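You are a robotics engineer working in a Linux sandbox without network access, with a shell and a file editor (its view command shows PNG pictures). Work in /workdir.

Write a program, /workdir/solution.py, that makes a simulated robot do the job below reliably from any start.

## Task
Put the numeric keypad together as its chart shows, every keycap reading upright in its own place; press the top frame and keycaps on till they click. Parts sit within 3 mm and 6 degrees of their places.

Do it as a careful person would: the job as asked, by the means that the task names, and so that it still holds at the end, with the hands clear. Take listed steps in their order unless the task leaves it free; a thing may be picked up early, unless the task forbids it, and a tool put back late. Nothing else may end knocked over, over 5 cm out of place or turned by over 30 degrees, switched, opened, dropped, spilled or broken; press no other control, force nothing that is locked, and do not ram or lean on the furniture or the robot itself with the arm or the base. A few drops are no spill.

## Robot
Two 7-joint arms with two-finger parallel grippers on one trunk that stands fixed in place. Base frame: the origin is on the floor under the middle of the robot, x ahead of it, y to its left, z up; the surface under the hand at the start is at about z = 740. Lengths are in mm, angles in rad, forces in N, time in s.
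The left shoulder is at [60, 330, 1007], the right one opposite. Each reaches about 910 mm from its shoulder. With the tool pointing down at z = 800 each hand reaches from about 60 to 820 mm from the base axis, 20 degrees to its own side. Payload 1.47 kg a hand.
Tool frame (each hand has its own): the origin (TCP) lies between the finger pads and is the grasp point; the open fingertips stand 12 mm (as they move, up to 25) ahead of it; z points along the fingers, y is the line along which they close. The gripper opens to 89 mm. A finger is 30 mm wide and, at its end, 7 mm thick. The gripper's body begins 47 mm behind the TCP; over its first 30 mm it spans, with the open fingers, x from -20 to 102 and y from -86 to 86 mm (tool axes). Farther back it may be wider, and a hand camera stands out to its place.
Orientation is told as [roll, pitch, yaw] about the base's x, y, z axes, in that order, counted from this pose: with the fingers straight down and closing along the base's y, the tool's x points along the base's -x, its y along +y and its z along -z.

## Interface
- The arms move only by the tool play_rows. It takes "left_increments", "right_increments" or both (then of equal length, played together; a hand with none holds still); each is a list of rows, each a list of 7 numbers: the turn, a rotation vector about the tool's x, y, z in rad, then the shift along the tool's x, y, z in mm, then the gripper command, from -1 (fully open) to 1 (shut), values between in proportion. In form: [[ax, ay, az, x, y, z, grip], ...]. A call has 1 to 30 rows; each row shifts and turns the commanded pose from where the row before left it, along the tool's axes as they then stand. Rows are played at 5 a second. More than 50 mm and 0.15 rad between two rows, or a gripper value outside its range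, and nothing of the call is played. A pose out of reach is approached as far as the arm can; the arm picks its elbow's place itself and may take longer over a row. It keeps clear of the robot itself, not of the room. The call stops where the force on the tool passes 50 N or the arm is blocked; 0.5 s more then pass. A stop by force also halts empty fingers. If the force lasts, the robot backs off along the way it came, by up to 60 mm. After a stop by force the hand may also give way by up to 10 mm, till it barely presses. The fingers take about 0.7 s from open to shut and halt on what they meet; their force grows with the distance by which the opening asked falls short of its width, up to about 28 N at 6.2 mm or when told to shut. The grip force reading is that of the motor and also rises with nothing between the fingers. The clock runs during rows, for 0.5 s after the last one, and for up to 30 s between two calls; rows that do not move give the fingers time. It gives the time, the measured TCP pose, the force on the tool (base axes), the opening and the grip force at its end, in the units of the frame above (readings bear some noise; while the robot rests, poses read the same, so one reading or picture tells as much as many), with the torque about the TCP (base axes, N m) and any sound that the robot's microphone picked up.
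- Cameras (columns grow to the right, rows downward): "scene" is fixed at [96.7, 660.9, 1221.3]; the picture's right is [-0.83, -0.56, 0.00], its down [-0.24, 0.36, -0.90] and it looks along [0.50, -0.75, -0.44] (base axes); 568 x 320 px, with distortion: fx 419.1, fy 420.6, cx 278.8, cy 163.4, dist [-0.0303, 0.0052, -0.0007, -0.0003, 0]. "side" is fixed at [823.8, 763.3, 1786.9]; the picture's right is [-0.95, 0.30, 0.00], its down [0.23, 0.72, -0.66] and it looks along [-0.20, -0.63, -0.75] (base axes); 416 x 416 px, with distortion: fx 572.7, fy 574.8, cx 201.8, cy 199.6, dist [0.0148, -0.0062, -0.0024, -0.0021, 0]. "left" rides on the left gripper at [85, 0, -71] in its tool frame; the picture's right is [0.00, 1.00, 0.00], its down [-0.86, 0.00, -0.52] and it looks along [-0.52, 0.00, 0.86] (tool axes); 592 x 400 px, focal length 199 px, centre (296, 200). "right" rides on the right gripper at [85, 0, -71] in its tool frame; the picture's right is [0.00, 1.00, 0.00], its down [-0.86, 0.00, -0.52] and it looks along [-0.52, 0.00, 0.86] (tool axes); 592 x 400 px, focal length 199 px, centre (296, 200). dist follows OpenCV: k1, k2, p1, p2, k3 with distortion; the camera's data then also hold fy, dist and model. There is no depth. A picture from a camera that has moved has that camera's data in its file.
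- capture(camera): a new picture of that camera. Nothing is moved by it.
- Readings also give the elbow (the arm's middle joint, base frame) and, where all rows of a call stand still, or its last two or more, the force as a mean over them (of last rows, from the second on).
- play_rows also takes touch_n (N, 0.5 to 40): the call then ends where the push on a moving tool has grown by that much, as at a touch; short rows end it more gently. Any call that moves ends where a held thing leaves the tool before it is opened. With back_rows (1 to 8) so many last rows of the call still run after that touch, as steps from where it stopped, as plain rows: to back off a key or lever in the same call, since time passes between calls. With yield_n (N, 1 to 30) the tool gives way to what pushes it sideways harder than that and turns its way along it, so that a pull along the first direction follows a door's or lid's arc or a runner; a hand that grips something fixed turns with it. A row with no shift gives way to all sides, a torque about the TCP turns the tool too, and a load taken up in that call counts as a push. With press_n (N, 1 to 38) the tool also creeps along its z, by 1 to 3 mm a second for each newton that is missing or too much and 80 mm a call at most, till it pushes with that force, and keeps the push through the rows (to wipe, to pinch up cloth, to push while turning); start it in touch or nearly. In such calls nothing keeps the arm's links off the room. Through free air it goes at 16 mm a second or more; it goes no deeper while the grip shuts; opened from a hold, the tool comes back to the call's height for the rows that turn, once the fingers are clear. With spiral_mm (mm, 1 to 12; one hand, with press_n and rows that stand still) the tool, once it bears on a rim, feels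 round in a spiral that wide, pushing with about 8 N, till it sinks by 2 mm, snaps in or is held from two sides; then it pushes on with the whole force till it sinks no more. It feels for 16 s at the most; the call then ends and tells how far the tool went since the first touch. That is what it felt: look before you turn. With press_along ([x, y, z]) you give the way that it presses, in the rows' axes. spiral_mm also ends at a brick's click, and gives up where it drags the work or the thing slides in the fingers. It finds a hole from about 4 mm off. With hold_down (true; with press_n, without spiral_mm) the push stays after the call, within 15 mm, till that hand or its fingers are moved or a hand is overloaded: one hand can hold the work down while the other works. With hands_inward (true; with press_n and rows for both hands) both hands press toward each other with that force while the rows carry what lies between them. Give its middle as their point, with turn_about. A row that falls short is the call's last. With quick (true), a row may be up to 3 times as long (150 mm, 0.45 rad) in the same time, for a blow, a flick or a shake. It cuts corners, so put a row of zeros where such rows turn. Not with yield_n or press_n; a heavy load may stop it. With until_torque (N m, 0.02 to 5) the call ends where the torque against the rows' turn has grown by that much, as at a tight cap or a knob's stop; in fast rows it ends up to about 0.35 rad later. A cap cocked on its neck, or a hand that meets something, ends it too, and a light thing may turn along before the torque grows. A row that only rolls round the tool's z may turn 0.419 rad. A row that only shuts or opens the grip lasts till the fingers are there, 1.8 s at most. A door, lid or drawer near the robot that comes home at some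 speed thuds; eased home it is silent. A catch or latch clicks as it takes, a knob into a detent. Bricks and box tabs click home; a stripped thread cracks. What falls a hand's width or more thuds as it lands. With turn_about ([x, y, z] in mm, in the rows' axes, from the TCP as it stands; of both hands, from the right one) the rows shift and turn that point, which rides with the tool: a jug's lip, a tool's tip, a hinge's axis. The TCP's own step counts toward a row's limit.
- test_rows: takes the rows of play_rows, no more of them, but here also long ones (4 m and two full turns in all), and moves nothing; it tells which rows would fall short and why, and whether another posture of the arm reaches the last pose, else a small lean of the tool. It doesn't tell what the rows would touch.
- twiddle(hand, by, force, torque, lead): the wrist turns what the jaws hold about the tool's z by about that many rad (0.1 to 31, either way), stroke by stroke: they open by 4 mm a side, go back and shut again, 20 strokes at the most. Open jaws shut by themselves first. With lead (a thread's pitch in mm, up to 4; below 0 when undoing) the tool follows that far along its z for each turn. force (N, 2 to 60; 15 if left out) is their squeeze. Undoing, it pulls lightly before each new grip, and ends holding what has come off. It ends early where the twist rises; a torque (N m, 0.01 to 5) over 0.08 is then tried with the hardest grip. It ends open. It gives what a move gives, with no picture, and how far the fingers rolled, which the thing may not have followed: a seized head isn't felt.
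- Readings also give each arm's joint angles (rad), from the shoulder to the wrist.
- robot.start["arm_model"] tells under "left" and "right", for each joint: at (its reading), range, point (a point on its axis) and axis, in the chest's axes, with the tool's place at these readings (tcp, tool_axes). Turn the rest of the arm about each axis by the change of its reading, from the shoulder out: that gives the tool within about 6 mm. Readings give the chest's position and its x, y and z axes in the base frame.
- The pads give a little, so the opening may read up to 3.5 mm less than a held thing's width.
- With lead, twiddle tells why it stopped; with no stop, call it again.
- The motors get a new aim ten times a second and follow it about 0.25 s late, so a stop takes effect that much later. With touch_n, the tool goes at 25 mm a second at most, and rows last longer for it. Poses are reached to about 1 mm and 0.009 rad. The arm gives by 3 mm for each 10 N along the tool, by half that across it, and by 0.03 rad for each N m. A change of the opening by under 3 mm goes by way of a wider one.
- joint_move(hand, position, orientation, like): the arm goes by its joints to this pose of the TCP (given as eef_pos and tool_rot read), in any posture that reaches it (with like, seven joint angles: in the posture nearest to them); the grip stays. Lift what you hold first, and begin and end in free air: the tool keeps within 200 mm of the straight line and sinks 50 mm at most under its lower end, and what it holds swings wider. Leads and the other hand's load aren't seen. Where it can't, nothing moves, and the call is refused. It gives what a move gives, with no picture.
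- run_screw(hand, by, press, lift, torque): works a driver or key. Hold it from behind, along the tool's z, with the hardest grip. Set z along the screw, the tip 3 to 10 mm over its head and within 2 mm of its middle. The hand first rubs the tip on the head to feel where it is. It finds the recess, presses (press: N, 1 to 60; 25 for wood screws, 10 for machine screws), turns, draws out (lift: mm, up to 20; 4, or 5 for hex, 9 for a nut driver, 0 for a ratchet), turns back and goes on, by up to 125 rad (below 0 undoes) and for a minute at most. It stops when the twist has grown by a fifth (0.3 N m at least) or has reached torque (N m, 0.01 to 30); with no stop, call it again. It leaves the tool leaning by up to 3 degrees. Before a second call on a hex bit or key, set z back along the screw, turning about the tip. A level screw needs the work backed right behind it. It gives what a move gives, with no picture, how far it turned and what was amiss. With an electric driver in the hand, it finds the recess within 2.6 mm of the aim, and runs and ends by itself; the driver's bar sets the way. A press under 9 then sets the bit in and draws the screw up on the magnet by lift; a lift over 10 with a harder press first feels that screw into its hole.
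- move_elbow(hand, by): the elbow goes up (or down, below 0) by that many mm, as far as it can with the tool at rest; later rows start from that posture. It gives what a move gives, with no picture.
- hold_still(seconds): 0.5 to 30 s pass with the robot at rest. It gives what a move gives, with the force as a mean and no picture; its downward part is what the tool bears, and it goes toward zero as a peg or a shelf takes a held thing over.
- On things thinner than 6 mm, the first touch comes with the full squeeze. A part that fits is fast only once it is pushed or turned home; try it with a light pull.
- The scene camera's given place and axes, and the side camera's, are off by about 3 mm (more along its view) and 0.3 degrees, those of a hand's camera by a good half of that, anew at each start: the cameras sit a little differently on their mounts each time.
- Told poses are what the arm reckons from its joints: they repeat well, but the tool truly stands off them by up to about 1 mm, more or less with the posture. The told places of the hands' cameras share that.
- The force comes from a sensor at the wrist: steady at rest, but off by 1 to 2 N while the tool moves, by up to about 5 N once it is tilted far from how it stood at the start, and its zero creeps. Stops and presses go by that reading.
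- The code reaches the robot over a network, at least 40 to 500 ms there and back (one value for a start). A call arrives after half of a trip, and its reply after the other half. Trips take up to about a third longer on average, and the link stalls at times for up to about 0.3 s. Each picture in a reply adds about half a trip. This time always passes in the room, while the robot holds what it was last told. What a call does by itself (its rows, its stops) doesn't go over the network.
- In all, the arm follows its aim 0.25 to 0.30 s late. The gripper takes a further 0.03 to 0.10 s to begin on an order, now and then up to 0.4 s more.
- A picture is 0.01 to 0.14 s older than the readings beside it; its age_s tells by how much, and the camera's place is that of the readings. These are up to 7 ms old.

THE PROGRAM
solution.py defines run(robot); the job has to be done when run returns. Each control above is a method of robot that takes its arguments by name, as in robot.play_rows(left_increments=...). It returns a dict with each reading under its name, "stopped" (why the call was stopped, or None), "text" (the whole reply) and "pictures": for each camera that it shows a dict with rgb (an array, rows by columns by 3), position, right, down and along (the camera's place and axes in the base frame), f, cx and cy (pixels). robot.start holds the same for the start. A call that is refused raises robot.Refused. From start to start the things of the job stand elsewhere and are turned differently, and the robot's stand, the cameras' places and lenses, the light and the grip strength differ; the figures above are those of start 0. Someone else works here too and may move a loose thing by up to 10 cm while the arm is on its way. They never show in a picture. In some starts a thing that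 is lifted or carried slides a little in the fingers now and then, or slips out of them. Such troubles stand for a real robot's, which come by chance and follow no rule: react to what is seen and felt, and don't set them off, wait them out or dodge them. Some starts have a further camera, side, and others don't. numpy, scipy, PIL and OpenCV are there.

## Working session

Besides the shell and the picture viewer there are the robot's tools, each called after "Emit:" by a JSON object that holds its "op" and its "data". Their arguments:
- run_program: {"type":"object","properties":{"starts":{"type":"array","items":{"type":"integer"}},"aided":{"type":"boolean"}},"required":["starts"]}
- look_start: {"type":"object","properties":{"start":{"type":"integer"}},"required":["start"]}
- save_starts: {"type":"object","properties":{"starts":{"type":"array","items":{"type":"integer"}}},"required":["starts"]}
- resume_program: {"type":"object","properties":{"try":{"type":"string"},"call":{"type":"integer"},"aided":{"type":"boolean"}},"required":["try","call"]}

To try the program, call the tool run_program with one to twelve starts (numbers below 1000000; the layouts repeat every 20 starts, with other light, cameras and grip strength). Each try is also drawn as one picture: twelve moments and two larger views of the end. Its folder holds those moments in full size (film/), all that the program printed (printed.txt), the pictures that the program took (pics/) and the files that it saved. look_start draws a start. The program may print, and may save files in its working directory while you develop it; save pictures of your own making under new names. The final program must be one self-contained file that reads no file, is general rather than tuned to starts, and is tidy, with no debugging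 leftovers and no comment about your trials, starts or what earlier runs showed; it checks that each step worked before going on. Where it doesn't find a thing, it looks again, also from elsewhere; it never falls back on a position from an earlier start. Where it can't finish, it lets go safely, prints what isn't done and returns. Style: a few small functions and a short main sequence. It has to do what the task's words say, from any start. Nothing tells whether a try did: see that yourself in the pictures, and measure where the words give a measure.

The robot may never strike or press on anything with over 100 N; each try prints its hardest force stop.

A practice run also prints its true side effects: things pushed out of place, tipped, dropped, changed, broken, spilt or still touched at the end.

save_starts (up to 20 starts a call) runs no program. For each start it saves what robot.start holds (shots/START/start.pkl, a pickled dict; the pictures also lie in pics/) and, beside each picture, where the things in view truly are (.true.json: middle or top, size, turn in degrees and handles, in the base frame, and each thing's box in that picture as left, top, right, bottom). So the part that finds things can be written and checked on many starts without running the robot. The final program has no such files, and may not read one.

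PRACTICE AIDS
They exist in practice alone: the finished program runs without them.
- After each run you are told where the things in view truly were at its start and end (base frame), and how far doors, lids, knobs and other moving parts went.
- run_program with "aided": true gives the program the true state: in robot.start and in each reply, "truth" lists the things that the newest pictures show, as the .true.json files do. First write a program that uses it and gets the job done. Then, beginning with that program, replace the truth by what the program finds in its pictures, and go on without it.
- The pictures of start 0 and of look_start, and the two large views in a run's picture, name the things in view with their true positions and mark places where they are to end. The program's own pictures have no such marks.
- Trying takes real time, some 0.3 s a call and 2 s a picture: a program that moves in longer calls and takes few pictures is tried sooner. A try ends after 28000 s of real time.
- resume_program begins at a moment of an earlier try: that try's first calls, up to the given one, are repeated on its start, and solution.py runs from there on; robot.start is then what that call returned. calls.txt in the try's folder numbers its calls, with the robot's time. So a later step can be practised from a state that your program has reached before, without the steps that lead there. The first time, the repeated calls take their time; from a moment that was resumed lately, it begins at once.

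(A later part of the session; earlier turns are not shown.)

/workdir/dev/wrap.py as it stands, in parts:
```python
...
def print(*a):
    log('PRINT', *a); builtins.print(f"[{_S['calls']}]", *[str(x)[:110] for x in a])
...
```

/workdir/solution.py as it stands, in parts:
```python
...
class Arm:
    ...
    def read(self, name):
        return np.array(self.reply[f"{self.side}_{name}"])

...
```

Emit:
{"op": "run_program", "data": {"starts": [230,231,232,233,234,235,236,237,238,239]}}

```text
start 230: the program ran to its end; ended at 752 s after 490 calls; force stops 0; side effects: none; picture: runs/038_start230/film.png
truly, at the start (base frame, mm): keypad case middle [566.0, -191.0, 749.0], turned -90.0 degrees; switch board middle [509.0, -326.0, 746.0], turned 90.0 degrees; top frame middle [583.0, -516.0, 750.0], turned -142.0 degrees; seven keycap middle [587.0, 162.0, 746.0], turned -61.0 degrees; eight keycap middle [402.0, -206.0, 746.0], turned 97.0 degrees; nine keycap middle [631.0, -109.0, 746.0], turned 49.0 degrees; four keycap middle [589.0, -44.0, 746.0], turned 146.0 degrees; five keycap middle [556.0, 45.0, 746.0], turned 145.0 degrees; six keycap middle [729.0, -279.0, 746.0], turned -162.0 degrees; one keycap middle [581.0, 99.0, 746.0], turned -21.0 degrees; two keycap middle [693.0, -75.0, 746.0], turned 109.0 degrees; three keycap middle [345.0, 50.0, 746.0], turned -123.0 degrees; zero keycap middle [421.0, -114.0, 746.0], turned -82.0 degrees; plus keycap middle [460.0, -88.0, 746.0], turned 132.0 degrees; equals keycap middle [716.0, 8.0, 746.0], turned 132.0 degrees; enter keycap middle [738.0, 124.0, 746.0], turned -162.0 degrees
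truly, at the end (base frame, mm): keypad case middle [567.0, -191.0, 749.0], turned -90.0 degrees; switch board middle [562.0, -191.0, 758.0], turned -90.0 degrees; top frame middle [567.0, -191.0, 765.0], turned -90.0 degrees; seven keycap middle [610.0, -165.0, 767.0], turned -89.0 degrees; eight keycap middle [610.0, -191.0, 767.0], turned -90.0 degrees; nine keycap middle [610.0, -217.0, 767.0], turned -90.0 degrees; four keycap middle [584.0, -165.0, 767.0], turned -89.0 degrees; five keycap middle [584.0, -191.0, 767.0], turned -89.0 degrees; six keycap middle [584.0, -217.0, 767.0], turned -90.0 degrees; one keycap middle [558.0, -165.0, 767.0], turned -90.0 degrees; two keycap middle [558.0, -191.0, 767.0], turned -90.0 degrees; three keycap middle [558.0, -217.0, 767.0], turned -90.0 degrees; zero keycap middle [532.0, -166.0, 767.0], turned -90.0 degrees; plus keycap middle [532.0, -192.0, 767.0], turned -89.0 degrees; equals keycap middle [532.0, -218.0, 767.0], turned -90.0 degrees; enter keycap middle [506.0, -192.0, 767.0], turned -89.0 degrees
the keypad is together

start 231: the program ran to its end; ended at 731 s after 493 calls; force stops 0; side effects: none; picture: runs/038_start231/film.png
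truly, at the start (base frame, mm): keypad case middle [572.0, -210.0, 749.0], turned -90.0 degrees; switch board middle [595.0, -376.0, 746.0], turned -116.0 degrees; top frame middle [534.0, -537.0, 750.0], turned -100.0 degrees; seven keycap middle [693.0, 84.0, 746.0], turned -27.0 degrees; eight keycap middle [688.0, -61.0, 746.0], turned 38.0 degrees; nine keycap middle [480.0, 28.0, 746.0], turned -113.0 degrees; four keycap middle [685.0, -197.0, 746.0], turned 90.0 degrees; five keycap middle [604.0, -25.0, 746.0], turned 22.0 degrees; six keycap middle [425.0, -175.0, 746.0], turned -89.0 degrees; one keycap middle [824.0, 118.0, 746.0], turned -148.0 degrees; two keycap middle [333.0, -157.0, 746.0], turned 38.0 degrees; three keycap middle [482.0, 137.0, 746.0], turned 130.0 degrees; zero keycap middle [560.0, 55.0, 746.0], turned -135.0 degrees; plus keycap middle [582.0, 189.0, 746.0], turned 103.0 degrees; equals keycap middle [707.0, -132.0, 746.0], turned 64.0 degrees; enter keycap middle [544.0, -91.0, 746.0], turned 12.0 degrees
truly, at the end (base frame, mm): keypad case middle [571.0, -212.0, 749.0], turned -90.0 degrees; switch board middle [566.0, -212.0, 758.0], turned -90.0 degrees; top frame middle [571.0, -212.0, 765.0], turned -90.0 degrees; seven keycap middle [615.0, -187.0, 767.0], turned -90.0 degrees; eight keycap middle [614.0, -213.0, 767.0], turned -91.0 degrees; nine keycap middle [614.0, -239.0, 767.0], turned -90.0 degrees; four keycap middle [589.0, -187.0, 767.0], turned -90.0 degrees; five keycap middle [588.0, -213.0, 767.0], turned -90.0 degrees; six keycap middle [588.0, -239.0, 767.0], turned -90.0 degrees; one keycap middle [563.0, -186.0, 767.0], turned -90.0 degrees; two keycap middle [562.0, -212.0, 767.0], turned -90.0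 degrees; three keycap middle [562.0, -238.0, 767.0], turned -91.0 degrees; zero keycap middle [537.0, -186.0, 767.0], turned -90.0 degrees; plus keycap middle [536.0, -212.0, 767.0], turned -91.0 degrees; equals keycap middle [536.0, -238.0, 767.0], turned -90.0 degrees; enter keycap middle [510.0, -212.0, 767.0], turned -91.0 degrees
the keypad is together

start 232: the program ran to its end; ended at 790 s after 486 calls; force stops 0; side effects: none; picture: runs/038_start232/film.png
truly, at the start (base frame, mm): keypad case middle [582.0, -174.0, 749.0], turned -91.0 degrees; switch board middle [518.0, -310.0, 746.0], turned -90.0 degrees; top frame middle [660.0, -492.0, 750.0], turned 127.0 degrees; seven keycap middle [656.0, -55.0, 746.0], turned -42.0 degrees; eight keycap middle [661.0, 47.0, 746.0], turned 44.0 degrees; nine keycap middle [410.0, -82.0, 746.0], turned -61.0 degrees; four keycap middle [588.0, 13.0, 746.0], turned 99.0 degrees; five keycap middle [520.0, -66.0, 746.0], turned -56.0 degrees; six keycap middle [378.0, 120.0, 746.0], turned -31.0 degrees; one keycap middle [596.0, -71.0, 746.0], turned 165.0 degrees; two keycap middle [716.0, -141.0, 746.0], turned -56.0 degrees; three keycap middle [699.0, -27.0, 746.0], turned -108.0 degrees; zero keycap middle [758.0, 99.0, 746.0], turned -52.0 degrees; plus keycap middle [464.0, 17.0, 746.0], turned 58.0 degrees; equals keycap middle [682.0, -338.0, 746.0], turned -146.0 degrees; enter keycap middle [635.0, 133.0, 746.0], turned -71.0 degrees
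truly, at the end (base frame, mm): keypad case middle [582.0, -174.0, 749.0], turned -91.0 degrees; switch board middle [578.0, -175.0, 758.0], turned -91.0 degrees; top frame middle [582.0, -174.0, 765.0], turned -91.0 degrees; seven keycap middle [626.0, -150.0, 767.0], turned -91.0 degrees; eight keycap middle [626.0, -176.0, 767.0], turned -91.0 degrees; nine keycap middle [626.0, -202.0, 767.0], turned -91.0 degrees; four keycap middle [600.0, -149.0, 767.0], turned -91.0 degrees; five keycap middle [600.0, -175.0, 767.0], turned -91.0 degrees; six keycap middle [600.0, -201.0, 767.0], turned -91.0 degrees; one keycap middle [574.0, -149.0, 767.0], turned -91.0 degrees; two keycap middle [574.0, -175.0, 767.0], turned -92.0 degrees; three keycap middle [574.0, -201.0, 767.0], turned -91.0 degrees; zero keycap middle [548.0, -148.0, 767.0], turned -91.0 degrees; plus keycap middle [548.0, -174.0, 767.0], turned -91.0 degrees; equals keycap middle [548.0, -200.0, 767.0], turned -91.0 degrees; enter keycap middle [522.0, -174.0, 767.0], turned -91.0 degrees
the keypad is together

start 233: the program ran to its end; ended at 947 s after 665 calls; force stops 0; side effects: none; picture: runs/038_start233/film.png
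truly, at the start (base frame, mm): keypad case middle [572.0, -160.0, 749.0], turned -90.0 degrees; switch board middle [588.0, -303.0, 746.0], turned 88.0 degrees; top frame middle [402.0, -464.0, 750.0], turned 1.0 degrees; seven keycap middle [740.0, 188.0, 746.0], turned 24.0 degrees; eight keycap middle [728.0, -239.0, 746.0], turned -5.0 degrees; nine keycap middle [577.0, 143.0, 746.0], turned -9.0 degrees; four keycap middle [554.0, -23.0, 746.0], turned 155.0 degrees; five keycap middle [449.0, -46.0, 746.0], turned -40.0 degrees; six keycap middle [700.0, -164.0, 746.0], turned 21.0 degrees; one keycap middle [636.0, -56.0, 746.0], turned 7.0 degrees; two keycap middle [588.0, 29.0, 746.0], turned -69.0 degrees; three keycap middle [708.0, 44.0, 746.0], turned 36.0 degrees; zero keycap middle [635.0, 134.0, 746.0], turned 47.0 degrees; plus keycap middle [635.0, 0.0, 746.0], turned 84.0 degrees; equals keycap middle [514.0, 230.0, 746.0], turned 14.0 degrees; enter keycap middle [543.0, 51.0, 746.0], turned 99.0 degrees
truly, at the end (base frame, mm): keypad case middle [570.0, -161.0, 749.0], turned -90.0 degrees; switch board middle [566.0, -161.0, 758.0], turned -90.0 degrees; top frame middle [570.0, -161.0, 765.0], turned -90.0 degrees; seven keycap middle [614.0, -136.0, 767.0], turned -91.0 degrees; eight keycap middle [614.0, -162.0, 767.0], turned -90.0 degrees; nine keycap middle [614.0, -188.0, 767.0], turned -91.0 degrees; four keycap middle [588.0, -135.0, 767.0], turned -90.0 degrees; five keycap middle [588.0, -161.0, 767.0], turned -90.0 degrees; six keycap middle [588.0, -187.0, 767.0], turned -91.0 degrees; one keycap middle [562.0, -135.0, 767.0], turned -90.0 degrees; two keycap middle [562.0, -161.0, 767.0], turned -90.0 degrees; three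 keycap middle [562.0, -187.0, 767.0], turned -91.0 degrees; zero keycap middle [536.0, -135.0, 767.0], turned -91.0 degrees; plus keycap middle [536.0, -161.0, 767.0], turned -90.0 degrees; equals keycap middle [536.0, -187.0, 767.0], turned -91.0 degrees; enter keycap middle [510.0, -161.0, 767.0], turned -91.0 degrees
setback: the switch board has slid in the fingers
setback: stopped in row 5 (left hand): the held thing left the tool; the commanded pose is now the measured one
setback: 7 sits badly in the fingers
the keypad is together

start 234: the program ran to its end; ended at 832 s after 457 calls; force stops 0; side effects: none; picture: runs/038_start234/film.png
truly, at the start (base frame, mm): keypad case middle [399.0, -261.0, 749.0], turned 79.0 degrees; switch board middle [565.0, -413.0, 746.0], turned -71.0 degrees; top frame middle [561.0, -640.0, 750.0], turned -45.0 degrees; seven keycap middle [526.0, 53.0, 746.0], turned 134.0 degrees; eight keycap middle [675.0, -123.0, 746.0], turned 108.0 degrees; nine keycap middle [681.0, -362.0, 746.0], turned 129.0 degrees; four keycap middle [405.0, -159.0, 746.0], turned 174.0 degrees; five keycap middle [465.0, 108.0, 746.0], turned -52.0 degrees; six keycap middle [625.0, -145.0, 746.0], turned 52.0 degrees; one keycap middle [540.0, -95.0, 746.0], turned 52.0 degrees; two keycap middle [672.0, -258.0, 746.0], turned 90.0 degrees; three keycap middle [492.0, -70.0, 746.0], turned -46.0 degrees; zero keycap middle [714.0, 95.0, 746.0], turned -69.0 degrees; plus keycap middle [694.0, -64.0, 746.0], turned 179.0 degrees; equals keycap middle [555.0, -182.0, 746.0], turned -160.0 degrees; enter keycap middle [568.0, -284.0, 746.0], turned 57.0 degrees
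truly, at the end (base frame, mm): keypad case middle [398.0, -259.0, 749.0], turned 79.0 degrees; switch board middle [402.0, -260.0, 758.0], turned 79.0 degrees; top frame middle [398.0, -259.0, 765.0], turned 79.0 degrees; seven keycap middle [350.0, -276.0, 767.0], turned 78.0 degrees; eight keycap middle [355.0, -250.0, 767.0], turned 79.0 degrees; nine keycap middle [360.0, -225.0, 767.0], turned 79.0 degrees; four keycap middle [375.0, -281.0, 767.0], turned 79.0 degrees; five keycap middle [380.0, -256.0, 767.0], turned 79.0 degrees; six keycap middle [385.0, -230.0, 767.0], turned 78.0 degrees; one keycap middle [401.0, -286.0, 767.0], turned 78.0 degrees; two keycap middle [406.0, -261.0, 767.0], turned 78.0 degrees; three keycap middle [411.0, -235.0, 767.0], turned 79.0 degrees; zero keycap middle [426.0, -291.0, 767.0], turned 78.0 degrees; plus keycap middle [431.0, -266.0, 767.0], turned 79.0 degrees; equals keycap middle [436.0, -240.0, 767.0], turned 79.0 degrees; enter keycap middle [457.0, -271.0, 767.0], turned 78.0 degrees
the keypad is together

start 235: the program ran to its end; ended at 977 s after 658 calls; force stops 0; side effects: none; picture: runs/038_start235/film.png
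truly, at the start (base frame, mm): keypad case middle [587.0, -119.0, 749.0], turned -89.0 degrees; switch board middle [544.0, -282.0, 746.0], turned -63.0 degrees; top frame middle [423.0, -509.0, 750.0], turned -32.0 degrees; seven keycap middle [715.0, -203.0, 746.0], turned 177.0 degrees; eight keycap middle [519.0, -33.0, 746.0], turned 165.0 degrees; nine keycap middle [559.0, 4.0, 746.0], turned 122.0 degrees; four keycap middle [641.0, 60.0, 746.0], turned -19.0 degrees; five keycap middle [441.0, 6.0, 746.0], turned -105.0 degrees; six keycap middle [420.0, -110.0, 746.0], turned 113.0 degrees; one keycap middle [754.0, 79.0, 746.0], turned 24.0 degrees; two keycap middle [495.0, 170.0, 746.0], turned 80.0 degrees; three keycap middle [697.0, -98.0, 746.0], turned -16.0 degrees; zero keycap middle [448.0, 58.0, 746.0], turned 116.0 degrees; plus keycap middle [674.0, 13.0, 746.0], turned 170.0 degrees; equals keycap middle [696.0, -243.0, 746.0], turned 3.0 degrees; enter keycap middle [708.0, 135.0, 746.0], turned -180.0 degrees
truly, at the end (base frame, mm): keypad case middle [588.0, -119.0, 749.0], turned -88.0 degrees; switch board middle [583.0, -119.0, 758.0], turned -88.0 degrees; top frame middle [588.0, -119.0, 765.0], turned -88.0 degrees; seven keycap middle [631.0, -92.0, 767.0], turned -88.0 degrees; eight keycap middle [631.0, -118.0, 767.0], turned -88.0 degrees; nine keycap middle [632.0, -144.0, 767.0], turned -89.0 degrees; four keycap middle [605.0, -93.0, 767.0], turned -89.0 degrees; five keycap middle [605.0, -119.0, 767.0], turned -88.0 degrees; six keycap middle [606.0, -145.0, 767.0], turned -88.0 degrees; one keycap middle [579.0, -93.0, 767.0], turned -87.0 degrees; two keycap middle [579.0, -119.0, 767.0], turned -88.0 degrees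; three keycap middle [580.0, -145.0, 767.0], turned -89.0 degrees; zero keycap middle [553.0, -94.0, 767.0], turned -89.0 degrees; plus keycap middle [553.0, -120.0, 767.0], turned -89.0 degrees; equals keycap middle [554.0, -146.0, 767.0], turned -88.0 degrees; enter keycap middle [527.0, -121.0, 767.0], turned -89.0 degrees
setback: the switch board does not lie in its place
setback: the switch board has slid in the fingers
setback: the top frame is not where it seemed to be
setback: stopped in row 8 (right hand): the held thing left the tool; the commanded pose is now the measured one
setback: = sits badly in the fingers
the keypad is together

start 236: the program ran to its end; ended at 1135 s after 825 calls; force stops 0; side effects: none; picture: runs/038_start236/film.png
truly, at the start (base frame, mm): keypad case middle [632.0, -228.0, 749.0], turned 71.0 degrees; switch board middle [688.0, -420.0, 746.0], turned -19.0 degrees; top frame middle [495.0, -489.0, 750.0], turned 59.0 degrees; seven keycap middle [536.0, 225.0, 746.0], turned 38.0 degrees; eight keycap middle [432.0, -42.0, 746.0], turned 46.0 degrees; nine keycap middle [616.0, 164.0, 746.0], turned 85.0 degrees; four keycap middle [768.0, 154.0, 746.0], turned -168.0 degrees; five keycap middle [535.0, 61.0, 746.0], turned 143.0 degrees; six keycap middle [519.0, -70.0, 746.0], turned -165.0 degrees; one keycap middle [614.0, 28.0, 746.0], turned -116.0 degrees; two keycap middle [675.0, -93.0, 746.0], turned -132.0 degrees; three keycap middle [451.0, 4.0, 746.0], turned -140.0 degrees; zero keycap middle [564.0, -57.0, 746.0], turned -121.0 degrees; plus keycap middle [433.0, -214.0, 746.0], turned 2.0 degrees; equals keycap middle [337.0, 43.0, 746.0], turned 95.0 degrees; enter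 keycap middle [397.0, 58.0, 746.0], turned 80.0 degrees
truly, at the end (base frame, mm): keypad case middle [630.0, -229.0, 749.0], turned 71.0 degrees; switch board middle [633.0, -231.0, 758.0], turned 71.0 degrees; top frame middle [630.0, -229.0, 765.0], turned 71.0 degrees; seven keycap middle [579.0, -239.0, 767.0], turned 71.0 degrees; eight keycap middle [587.0, -215.0, 767.0], turned 71.0 degrees; nine keycap middle [596.0, -190.0, 767.0], turned 71.0 degrees; four keycap middle [603.0, -248.0, 767.0], turned 70.0 degrees; five keycap middle [612.0, -223.0, 767.0], turned 71.0 degrees; six keycap middle [621.0, -199.0, 767.0], turned 70.0 degrees; one keycap middle [628.0, -256.0, 767.0], turned 71.0 degrees; two keycap middle [637.0, -232.0, 767.0], turned 71.0 degrees; three keycap middle [645.0, -207.0, 767.0], turned 71.0 degrees; zero keycap middle [653.0, -265.0, 767.0], turned 70.0 degrees; plus keycap middle [661.0, -240.0, 767.0], turned 71.0 degrees; equals keycap middle [670.0, -216.0, 767.0], turned 70.0 degrees; enter keycap middle [686.0, -249.0, 767.0], turned 71.0 degrees
setback: stopped in row 5 (right hand): the held thing left the tool; the commanded pose is now the measured one
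setback: 8 did not go home
setback: the fingers met something beside a stray keycap
setback: the fingers met something beside a stray keycap
setback: the fingers missed a stray keycap
setback: the fingers met something beside a stray keycap
setback: the fingers missed a stray keycap
setback: the fingers missed a stray keycap
setback: stopped in row 6 (right hand): the held thing left the tool; the commanded pose is now the measured one
setback: 2 sits badly in the fingers
the keypad is together

start 237: the program ran to its end; ended at 740 s after 536 calls; force stops 0; side effects: none; picture: runs/038_start237/film.png
truly, at the start (base frame, mm): keypad case middle [638.0, -37.0, 749.0], turned -65.0 degrees; switch board middle [600.0, -231.0, 746.0], turned -60.0 degrees; top frame middle [685.0, -442.0, 750.0], turned 176.0 degrees; seven keycap middle [590.0, 246.0, 746.0], turned -10.0 degrees; eight keycap middle [660.0, 252.0, 746.0], turned -97.0 degrees; nine keycap middle [396.0, -9.0, 746.0], turned 129.0 degrees; four keycap middle [444.0, -97.0, 746.0], turned 23.0 degrees; five keycap middle [594.0, 157.0, 746.0], turned -136.0 degrees; six keycap middle [357.0, 97.0, 746.0], turned 178.0 degrees; one keycap middle [658.0, 91.0, 746.0], turned -114.0 degrees; two keycap middle [479.0, 218.0, 746.0], turned 116.0 degrees; three keycap middle [421.0, 35.0, 746.0], turned -111.0 degrees; zero keycap middle [702.0, 184.0, 746.0], turned 142.0 degrees; plus keycap middle [501.0, 88.0, 746.0], turned 17.0 degrees; equals keycap middle [506.0, 174.0, 746.0], turned -121.0 degrees; enter keycap middle [419.0, 188.0, 746.0], turned 14.0 degrees
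truly, at the end (base frame, mm): keypad case middle [636.0, -39.0, 749.0], turned -65.0 degrees; switch board middle [632.0, -41.0, 758.0], turned -65.0 degrees; top frame middle [636.0, -39.0, 765.0], turned -65.0 degrees; seven keycap middle [665.0, 3.0, 767.0], turned -65.0 degrees; eight keycap middle [676.0, -21.0, 767.0], turned -65.0 degrees; nine keycap middle [686.0, -45.0, 767.0], turned -66.0 degrees; four keycap middle [641.0, -8.0, 767.0], turned -65.0 degrees; five keycap middle [652.0, -32.0, 767.0], turned -65.0 degrees; six keycap middle [663.0, -55.0, 767.0], turned -66.0 degrees; one keycap middle [617.0, -19.0, 767.0], turned -65.0 degrees; two keycap middle [628.0, -43.0, 767.0], turned -65.0 degrees; three keycap middle [639.0, -66.0, 767.0], turned -65.0 degrees; zero keycap middle [594.0, -30.0, 767.0], turned -65.0 degrees; plus keycap middle [605.0, -53.0, 767.0], turned -66.0 degrees; equals keycap middle [615.0, -77.0, 767.0], turned -65.0 degrees; enter keycap middle [581.0, -64.0, 767.0], turned -66.0 degrees
the keypad is together

start 238: the program ran to its end; ended at 1043 s after 652 calls; force stops 0; side effects: none; picture: runs/038_start238/film.png
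truly, at the start (base frame, mm): keypad case middle [463.0, -329.0, 749.0], turned 11.0 degrees; switch board middle [647.0, -394.0, 746.0], turned 124.0 degrees; top frame middle [498.0, -601.0, 750.0], turned -55.0 degrees; seven keycap middle [367.0, -47.0, 746.0], turned -173.0 degrees; eight keycap middle [621.0, 100.0, 746.0], turned 38.0 degrees; nine keycap middle [634.0, 142.0, 746.0], turned -13.0 degrees; four keycap middle [631.0, 52.0, 746.0], turned -79.0 degrees; five keycap middle [478.0, 41.0, 746.0], turned 135.0 degrees; six keycap middle [578.0, -262.0, 746.0], turned 35.0 degrees; one keycap middle [567.0, -105.0, 746.0], turned -83.0 degrees; two keycap middle [635.0, -28.0, 746.0], turned -59.0 degrees; three keycap middle [669.0, -126.0, 746.0], turned 142.0 degrees; zero keycap middle [437.0, 137.0, 746.0], turned 4.0 degrees; plus keycap middle [609.0, -136.0, 746.0], turned -41.0 degrees; equals keycap middle [782.0, 49.0, 746.0], turned 123.0 degrees; enter keycap middle [664.0, -209.0, 746.0], turned -144.0 degrees
truly, at the end (base frame, mm): keypad case middle [460.0, -330.0, 749.0], turned 11.0 degrees; switch board middle [460.0, -333.0, 758.0], turned 11.0 degrees; top frame middle [460.0, -330.0, 765.0], turned 11.0 degrees; seven keycap middle [425.0, -291.0, 767.0], turned 11.0 degrees; eight keycap middle [451.0, -286.0, 767.0], turned 12.0 degrees; nine keycap middle [476.0, -281.0, 767.0], turned 11.0 degrees; four keycap middle [430.0, -317.0, 767.0], turned 12.0 degrees; five keycap middle [456.0, -312.0, 767.0], turned 11.0 degrees; six keycap middle [481.0, -307.0, 767.0], turned 11.0 degrees; one keycap middle [435.0, -342.0, 767.0], turned 11.0 degrees; two keycap middle [461.0, -337.0, 767.0], turned 11.0 degrees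; three keycap middle [486.0, -332.0, 767.0], turned 11.0 degrees; zero keycap middle [440.0, -368.0, 767.0], turned 11.0 degrees; plus keycap middle [466.0, -363.0, 767.0], turned 11.0 degrees; equals keycap middle [491.0, -358.0, 767.0], turned 11.0 degrees; enter keycap middle [471.0, -388.0, 767.0], turned 11.0 degrees
setback: 7 did not go home
setback: 7 sits badly in the fingers
setback: stopped in row 9 (right hand): the held thing left the tool; the commanded pose is now the measured one
the keypad is together

start 239: the program ran to its end; ended at 728 s after 520 calls; force stops 0; side effects: none; picture: runs/038_start239/film.png
truly, at the start (base frame, mm): keypad case middle [584.0, -157.0, 749.0], turned 11.0 degrees; switch board middle [680.0, -377.0, 746.0], turned 101.0 degrees; top frame middle [463.0, -528.0, 750.0], turned -27.0 degrees; seven keycap middle [790.0, 158.0, 746.0], turned -28.0 degrees; eight keycap middle [600.0, 177.0, 746.0], turned 178.0 degrees; nine keycap middle [529.0, 193.0, 746.0], turned -83.0 degrees; four keycap middle [732.0, -114.0, 746.0], turned -50.0 degrees; five keycap middle [471.0, -90.0, 746.0], turned -95.0 degrees; six keycap middle [589.0, 93.0, 746.0], turned -122.0 degrees; one keycap middle [372.0, -49.0, 746.0], turned 38.0 degrees; two keycap middle [637.0, 154.0, 746.0], turned 157.0 degrees; three keycap middle [553.0, -319.0, 746.0], turned 14.0 degrees; zero keycap middle [730.0, 109.0, 746.0], turned 68.0 degrees; plus keycap middle [447.0, -222.0, 746.0], turned -100.0 degrees; equals keycap middle [676.0, -158.0, 746.0], turned 179.0 degrees; enter keycap middle [680.0, 33.0, 746.0], turned 137.0 degrees
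truly, at the end (base frame, mm): keypad case middle [578.0, -158.0, 749.0], turned 11.0 degrees; switch board middle [579.0, -162.0, 758.0], turned 11.0 degrees; top frame middle [578.0, -158.0, 765.0], turned 11.0 degrees; seven keycap middle [544.0, -120.0, 767.0], turned 12.0 degrees; eight keycap middle [570.0, -115.0, 767.0], turned 11.0 degrees; nine keycap middle [595.0, -110.0, 767.0], turned 11.0 degrees; four keycap middle [549.0, -146.0, 767.0], turned 11.0 degrees; five keycap middle [575.0, -141.0, 767.0], turned 11.0 degrees; six keycap middle [600.0, -136.0, 767.0], turned 11.0 degrees; one keycap middle [554.0, -171.0, 767.0], turned 11.0 degrees; two keycap middle [579.0, -166.0, 767.0], turned 11.0 degrees; three keycap middle [605.0, -161.0, 767.0], turned 11.0 degrees; zero keycap middle [559.0, -197.0, 767.0], turned 11.0 degrees; plus keycap middle [584.0, -192.0, 767.0], turned 11.0 degrees; equals keycap middle [610.0, -187.0, 767.0], turned 11.0 degrees; enter keycap middle [589.0, -217.0, 767.0], turned 11.0 degrees
the keypad is together
```

```bash
cmp /workdir/dev/main_v8.py /workdir/solution.py && echo same; wc -l /workdir/solution.py; ls /workdir/runs | tail -12; for s in 233 235 236 238; do echo "== $s"; cat /workdir/runs/038_start$s/printed.txt; done
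```

```text
same
1074 /workdir/solution.py
037_start222
037_start223
038_start230
038_start231
038_start232
038_start233
038_start234
038_start235
038_start236
038_start237
038_start238
038_start239
== 233
setback: the switch board has slid in the fingers
setback: stopped in row 5 (left hand): the held thing left the tool; the commanded pose is now the measured one
setback: 7 sits badly in the fingers
the keypad is together
== 235
setback: the switch board does not lie in its place
setback: the switch board has slid in the fingers
setback: the top frame is not where it seemed to be
setback: stopped in row 8 (right hand): the held thing left the tool; the commanded pose is now the measured one
setback: = sits badly in the fingers
the keypad is together
== 236
setback: stopped in row 5 (right hand): the held thing left the tool; the commanded pose is now the measured one
setback: 8 did not go home
setback: the fingers met something beside a stray keycap
setback: the fingers met something beside a stray keycap
setback: the fingers missed a stray keycap
setback: the fingers met something beside a stray keycap
setback: the fingers missed a stray keycap
setback: the fingers missed a stray keycap
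setback: stopped in row 6 (right hand): the held thing left the tool; the commanded pose is now the measured one
setback: 2 sits badly in the fingers
the keypad is together
== 238
setback: 7 did not go home
setback: 7 sits badly in the fingers
setback: stopped in row 9 (right hand): the held thing left the tool; the commanded pose is now the measured one
the keypad is together
```

```bash
cd /workdir; grep -n -E "open\(|pickle|imwrite|truth|start [0-9]|trial" solution.py | head; python -c "import ast,sys; ast.parse(open('solution.py').read()); print('parses')"; ls runs/038_start236
```

```text
252:        def misses(trial):
253:            return ((view.project(placed(trial, points)) - edge) * across).sum(1)
255:        def errors(trial):
256:            miss = misses(trial)[found] * 5 / reach
257:            return np.r_[np.sign(miss) * np.sqrt(np.log1p(miss ** 2)), (trial - guess) / slack]
269:        trials = []
275:            trials.append((pose + np.r_[shifts[votes.argmax(), 0], 0, 0, 0], votes.max()))
276:        starts.append(best(trials))
333:    grey, trials = view.grey((0.2, 0.6, 0.2), 0.6), []
341:            trials.append((sign, level(*placed(pose, [row / 2 - within, column / 2 - within, 0]), yaw), score))
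parses
calls.txt
film
film.png
pics
printed.txt
solution.py
```

View /workdir/runs/038_start236/film.png

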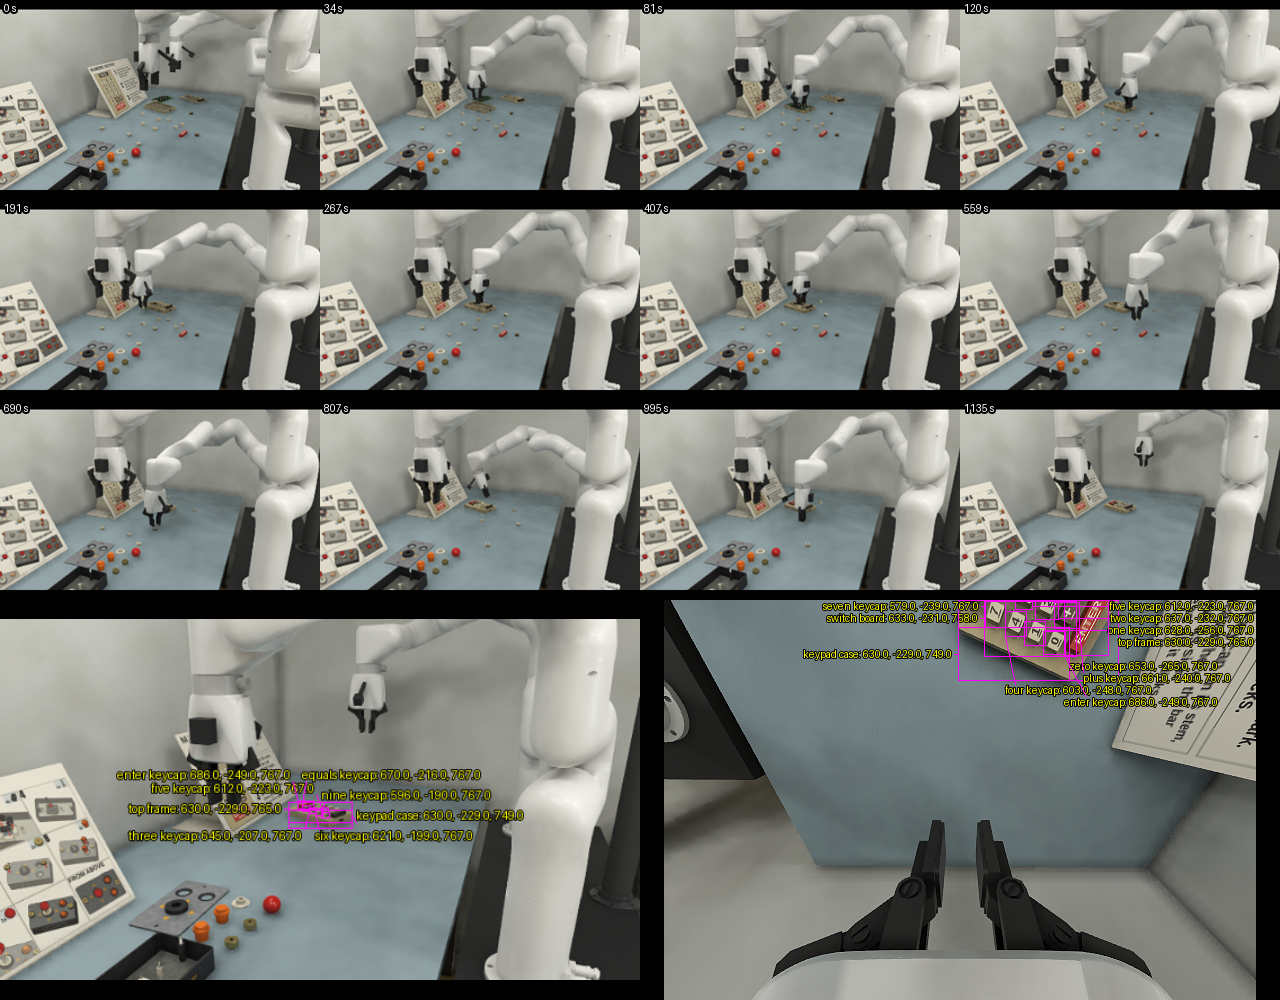

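```bash
cd /workdir; wc -l runs/038_start236/calls.txt; cut -c1-170 runs/038_start236/calls.txt | head -20; ls runs/038_start236/pics | grep png | wc -l; ls runs/038_start236/film; grep -n -i "stray" solution.py
```

```text
825 runs/038_start236/calls.txt
1 1.3 s move_elbow
2 2.2 s play_rows
3 5.2 s play_rows
4 6.2 s move_elbow
5 9.2 s play_rows
6 10.0 s play_rows
7 10.0 s capture
8 11.4 s move_elbow
9 12.3 s play_rows
10 13.5 s play_rows
11 14.8 s play_rows
12 15.5 s play_rows
13 15.6 s capture
14 17.0 s play_rows
15 17.8 s play_rows
16 17.9 s capture
17 20.6 s play_rows
18 22.2 s play_rows
19 22.2 s capture
20 28.4 s play_rows
106
00_0s.png
01_34s.png
02_81s.png
03_120s.png
04_191s.png
05_267s.png
06_407s.png
07_559s.png
08_690s.png
09_807s.png
10_995s.png
11_1135s.png
990:        """Lift a stray keycap off the keypad. The fingers stay above the fitted ones unless there is room."""
995:        part = Part("a stray keycap", (18, 54 if length > 42 else 18, 12), hold=(0, 0, 1))
1027:        strays = [patch for patch in changes((before, case), (view, self.case)) if len(patch) < 2500]
1028:        if strays:
1029:            self.take_off(view, max(strays, key=len))
```

```bash
cd /workdir; sed -n 985,1074p solution.py; ls runs/038_start236/pics | grep png | tr '\n' ' '; python - <<'E'
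import glob,cv2,numpy as np,os
fs=sorted(glob.glob('/workdir/runs/038_start236/pics/*right.png'))
print(len(fs))
ims=[]
for f in fs:
    im=cv2.imread(f)[40:330,130:462]
    im=cv2.resize(im,(166,145),interpolation=cv2.INTER_AREA)
    cv2.putText(im,os.path.basename(f)[:3],(2,14),0,0.5,(0,255,255),1)
    ims.append(im)
while len(ims)%11: ims.append(np.zeros_like(ims[0]))
cv2.imwrite('/tmp/sheet236.png',np.vstack([np.hstack(ims[i:i+11]) for i in range(0,len(ims),11)]))
E
```

```text
            queue = spots if spots and len(moved) < len(self.missing()) else moved
            place = self.handle_spot(queue.pop(0)) if queue else None
            moved += [] if place is None else [place[:3]]

    def take_off(self, view, patch):
        """Lift a stray keycap off the keypad. The fingers stay above the fitted ones unless there is room."""
        arm, (pose, _, length) = self.right, oblong(patch)
        sign, read, score = read_keycap(view, pose + 28 * UP, 12)
        if legible(sign, score) and KEYCAPS[sign] not in self.done:
            pose, length = read + QUARTER, KEYCAPS[sign].size[0]
        part = Part("a stray keycap", (18, 54 if length > 42 else 18, 12), hold=(0, 0, 1))
        for height, obstacles in ((22.5, self.raised_points()), (33, NOTHING)):
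            pose[2] = TABLE + height
            grip = self.choose_grip(arm, part, pose, rough_grips(part, ()), obstacles)
            if grip:
                break
        self.pick(arm, part, pose, grip, slack=8.5)
        self.put_away(arm)

    def empty_slot(self, part):
        """Pull out what has sunk into a keycap's place, with the jaws narrow enough to pass its neighbours."""
        arm, seat, grips = self.right, self.seat(part), [grip._replace(width=grip.width - 9) for grip in part.grips]
        self.pick(arm, part, seat, self.choose_grip(arm, part, seat, grips, to_seat=True), slack=4)
        self.put_away(arm)

    def clear_keypad(self):
        """Compare the keypad with its last sight: press on a keycap that fell into its place, take off any other."""
        arm, (before, case, fitted) = self.use(self.right), self.last_sight
        arm.jaws(27)
        arm.travel(carried(before.tool, case, self.case), self.table)
        view = arm.look()
        self.measure_keypad(view)
        for part in self.missing():
            sign, pose, score = read_keycap(view, self.seat(part), 3)
            sunk = [legible(sign, score) and self.in_place(part, pose + turn * QUARTER) for turn in range(4)]
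            if sunk[0] and sign == part.name:
                self.push(part)
                self.done.append(part)
            elif any(sunk):
                return self.empty_slot(part)
        for part in set(self.fitted_keycaps()) - set(fitted):
            view.hide(placed(self.seat(part), corners(part.size)))
        strays = [patch for patch in changes((before, case), (view, self.case)) if len(patch) < 2500]
        if strays:
            self.take_off(view, max(strays, key=len))

    def attempt(self, step):
        """Run a step; after a setback, put down what a hand still holds and lift the hands."""
        try:
            step()
        except self.setbacks as setback:
            print("setback:", setback)
            for arm in (self.left, self.right):
                self.free_hand(arm)

    def free_hand(self, arm):
        with suppress(*self.setbacks):
            if arm.holds():
                arm.rise()
                self.put_away(arm)
        if arm.holds():
            arm.lower(arm.aim - (CARRY + 15) * UP, 3)
        if arm.part or arm.aim[2] < TABLE + CARRY + 30:
            arm.let_go(4)

    def work(self):
        """Look over the table and do all that is left to do."""
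        if self.case is None or FRAME not in self.done:
            self.survey()
        if self.case is None:
            self.find_keypad()
        for part in (BOARD, FRAME):
            if part not in self.done:
                self.fit_plate(part)
        if self.last_sight and self.clearings < 6:
            self.clearings += 1
            self.clear_keypad()
        self.survey(self.inspect())
        self.fit_keycaps()
        self.press_again()


def run(robot):
    job, progress = Job(robot), []
    while job.undone() and progress.count(len(job.done)) < PATIENCE:
        progress.append(len(job.done))
        job.attempt(job.work)
    job.right.park()
    job.left.park()
    print("not done: " + ", ".join(job.undone()) if job.undone() else "the keypad is together")
000_left.png 000_right.png 000_scene.png 000_side.png 008_left.png 015_right.png 019_right.png 023_right.png 030_right.png 035_right.png 040_right.png 044_right.png 058_right.png 061_right.png 076_right.png 080_right.png 092_right.png 096_right.png 108_right.png 112_right.png 117_left.png 123_right.png 126_right.png 130_right.png 133_right.png 145_right.png 157_right.png 160_right.png 176_right.png 180_right.png 185_left.png 191_right.png 194_right.png 197_right.png 200_right.png 219_right.png 234_right.png 246_right.png 249_right.png 261_right.png 273_right.png 276_right.png 287_right.png 312_right.png 324_right.png 336_right.png 349_right.png 361_right.png 374_right.png 386_right.png 392_left.png 397_right.png 400_right.png 403_right.png 406_right.png 423_right.png 441_right.png 453_right.png 464_right.png 467_right.png 480_right.png 491_right.png 494_right.png 505_right.png 516_right.png 519_right.png 530_right.png 541_right.png 544_right.png 556_right.png 567_right.png 573_left.png 591_left.png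 609_left.png 628_right.png 645_right.png 659_right.png 676_right.png 681_left.png 686_right.png 689_right.png 692_right.png 695_right.png 707_right.png 718_right.png 721_right.png 740_right.png 750_right.png 761_right.png 764_right.png 775_right.png 786_right.png 789_right.png 802_right.png 814_right.png 817_right.png 828_right.png 840_right.png 843_right.png 848_left.png 853_right.png 856_right.png 859_right.png 863_right.png 873_right.png 884_right.png 94
```

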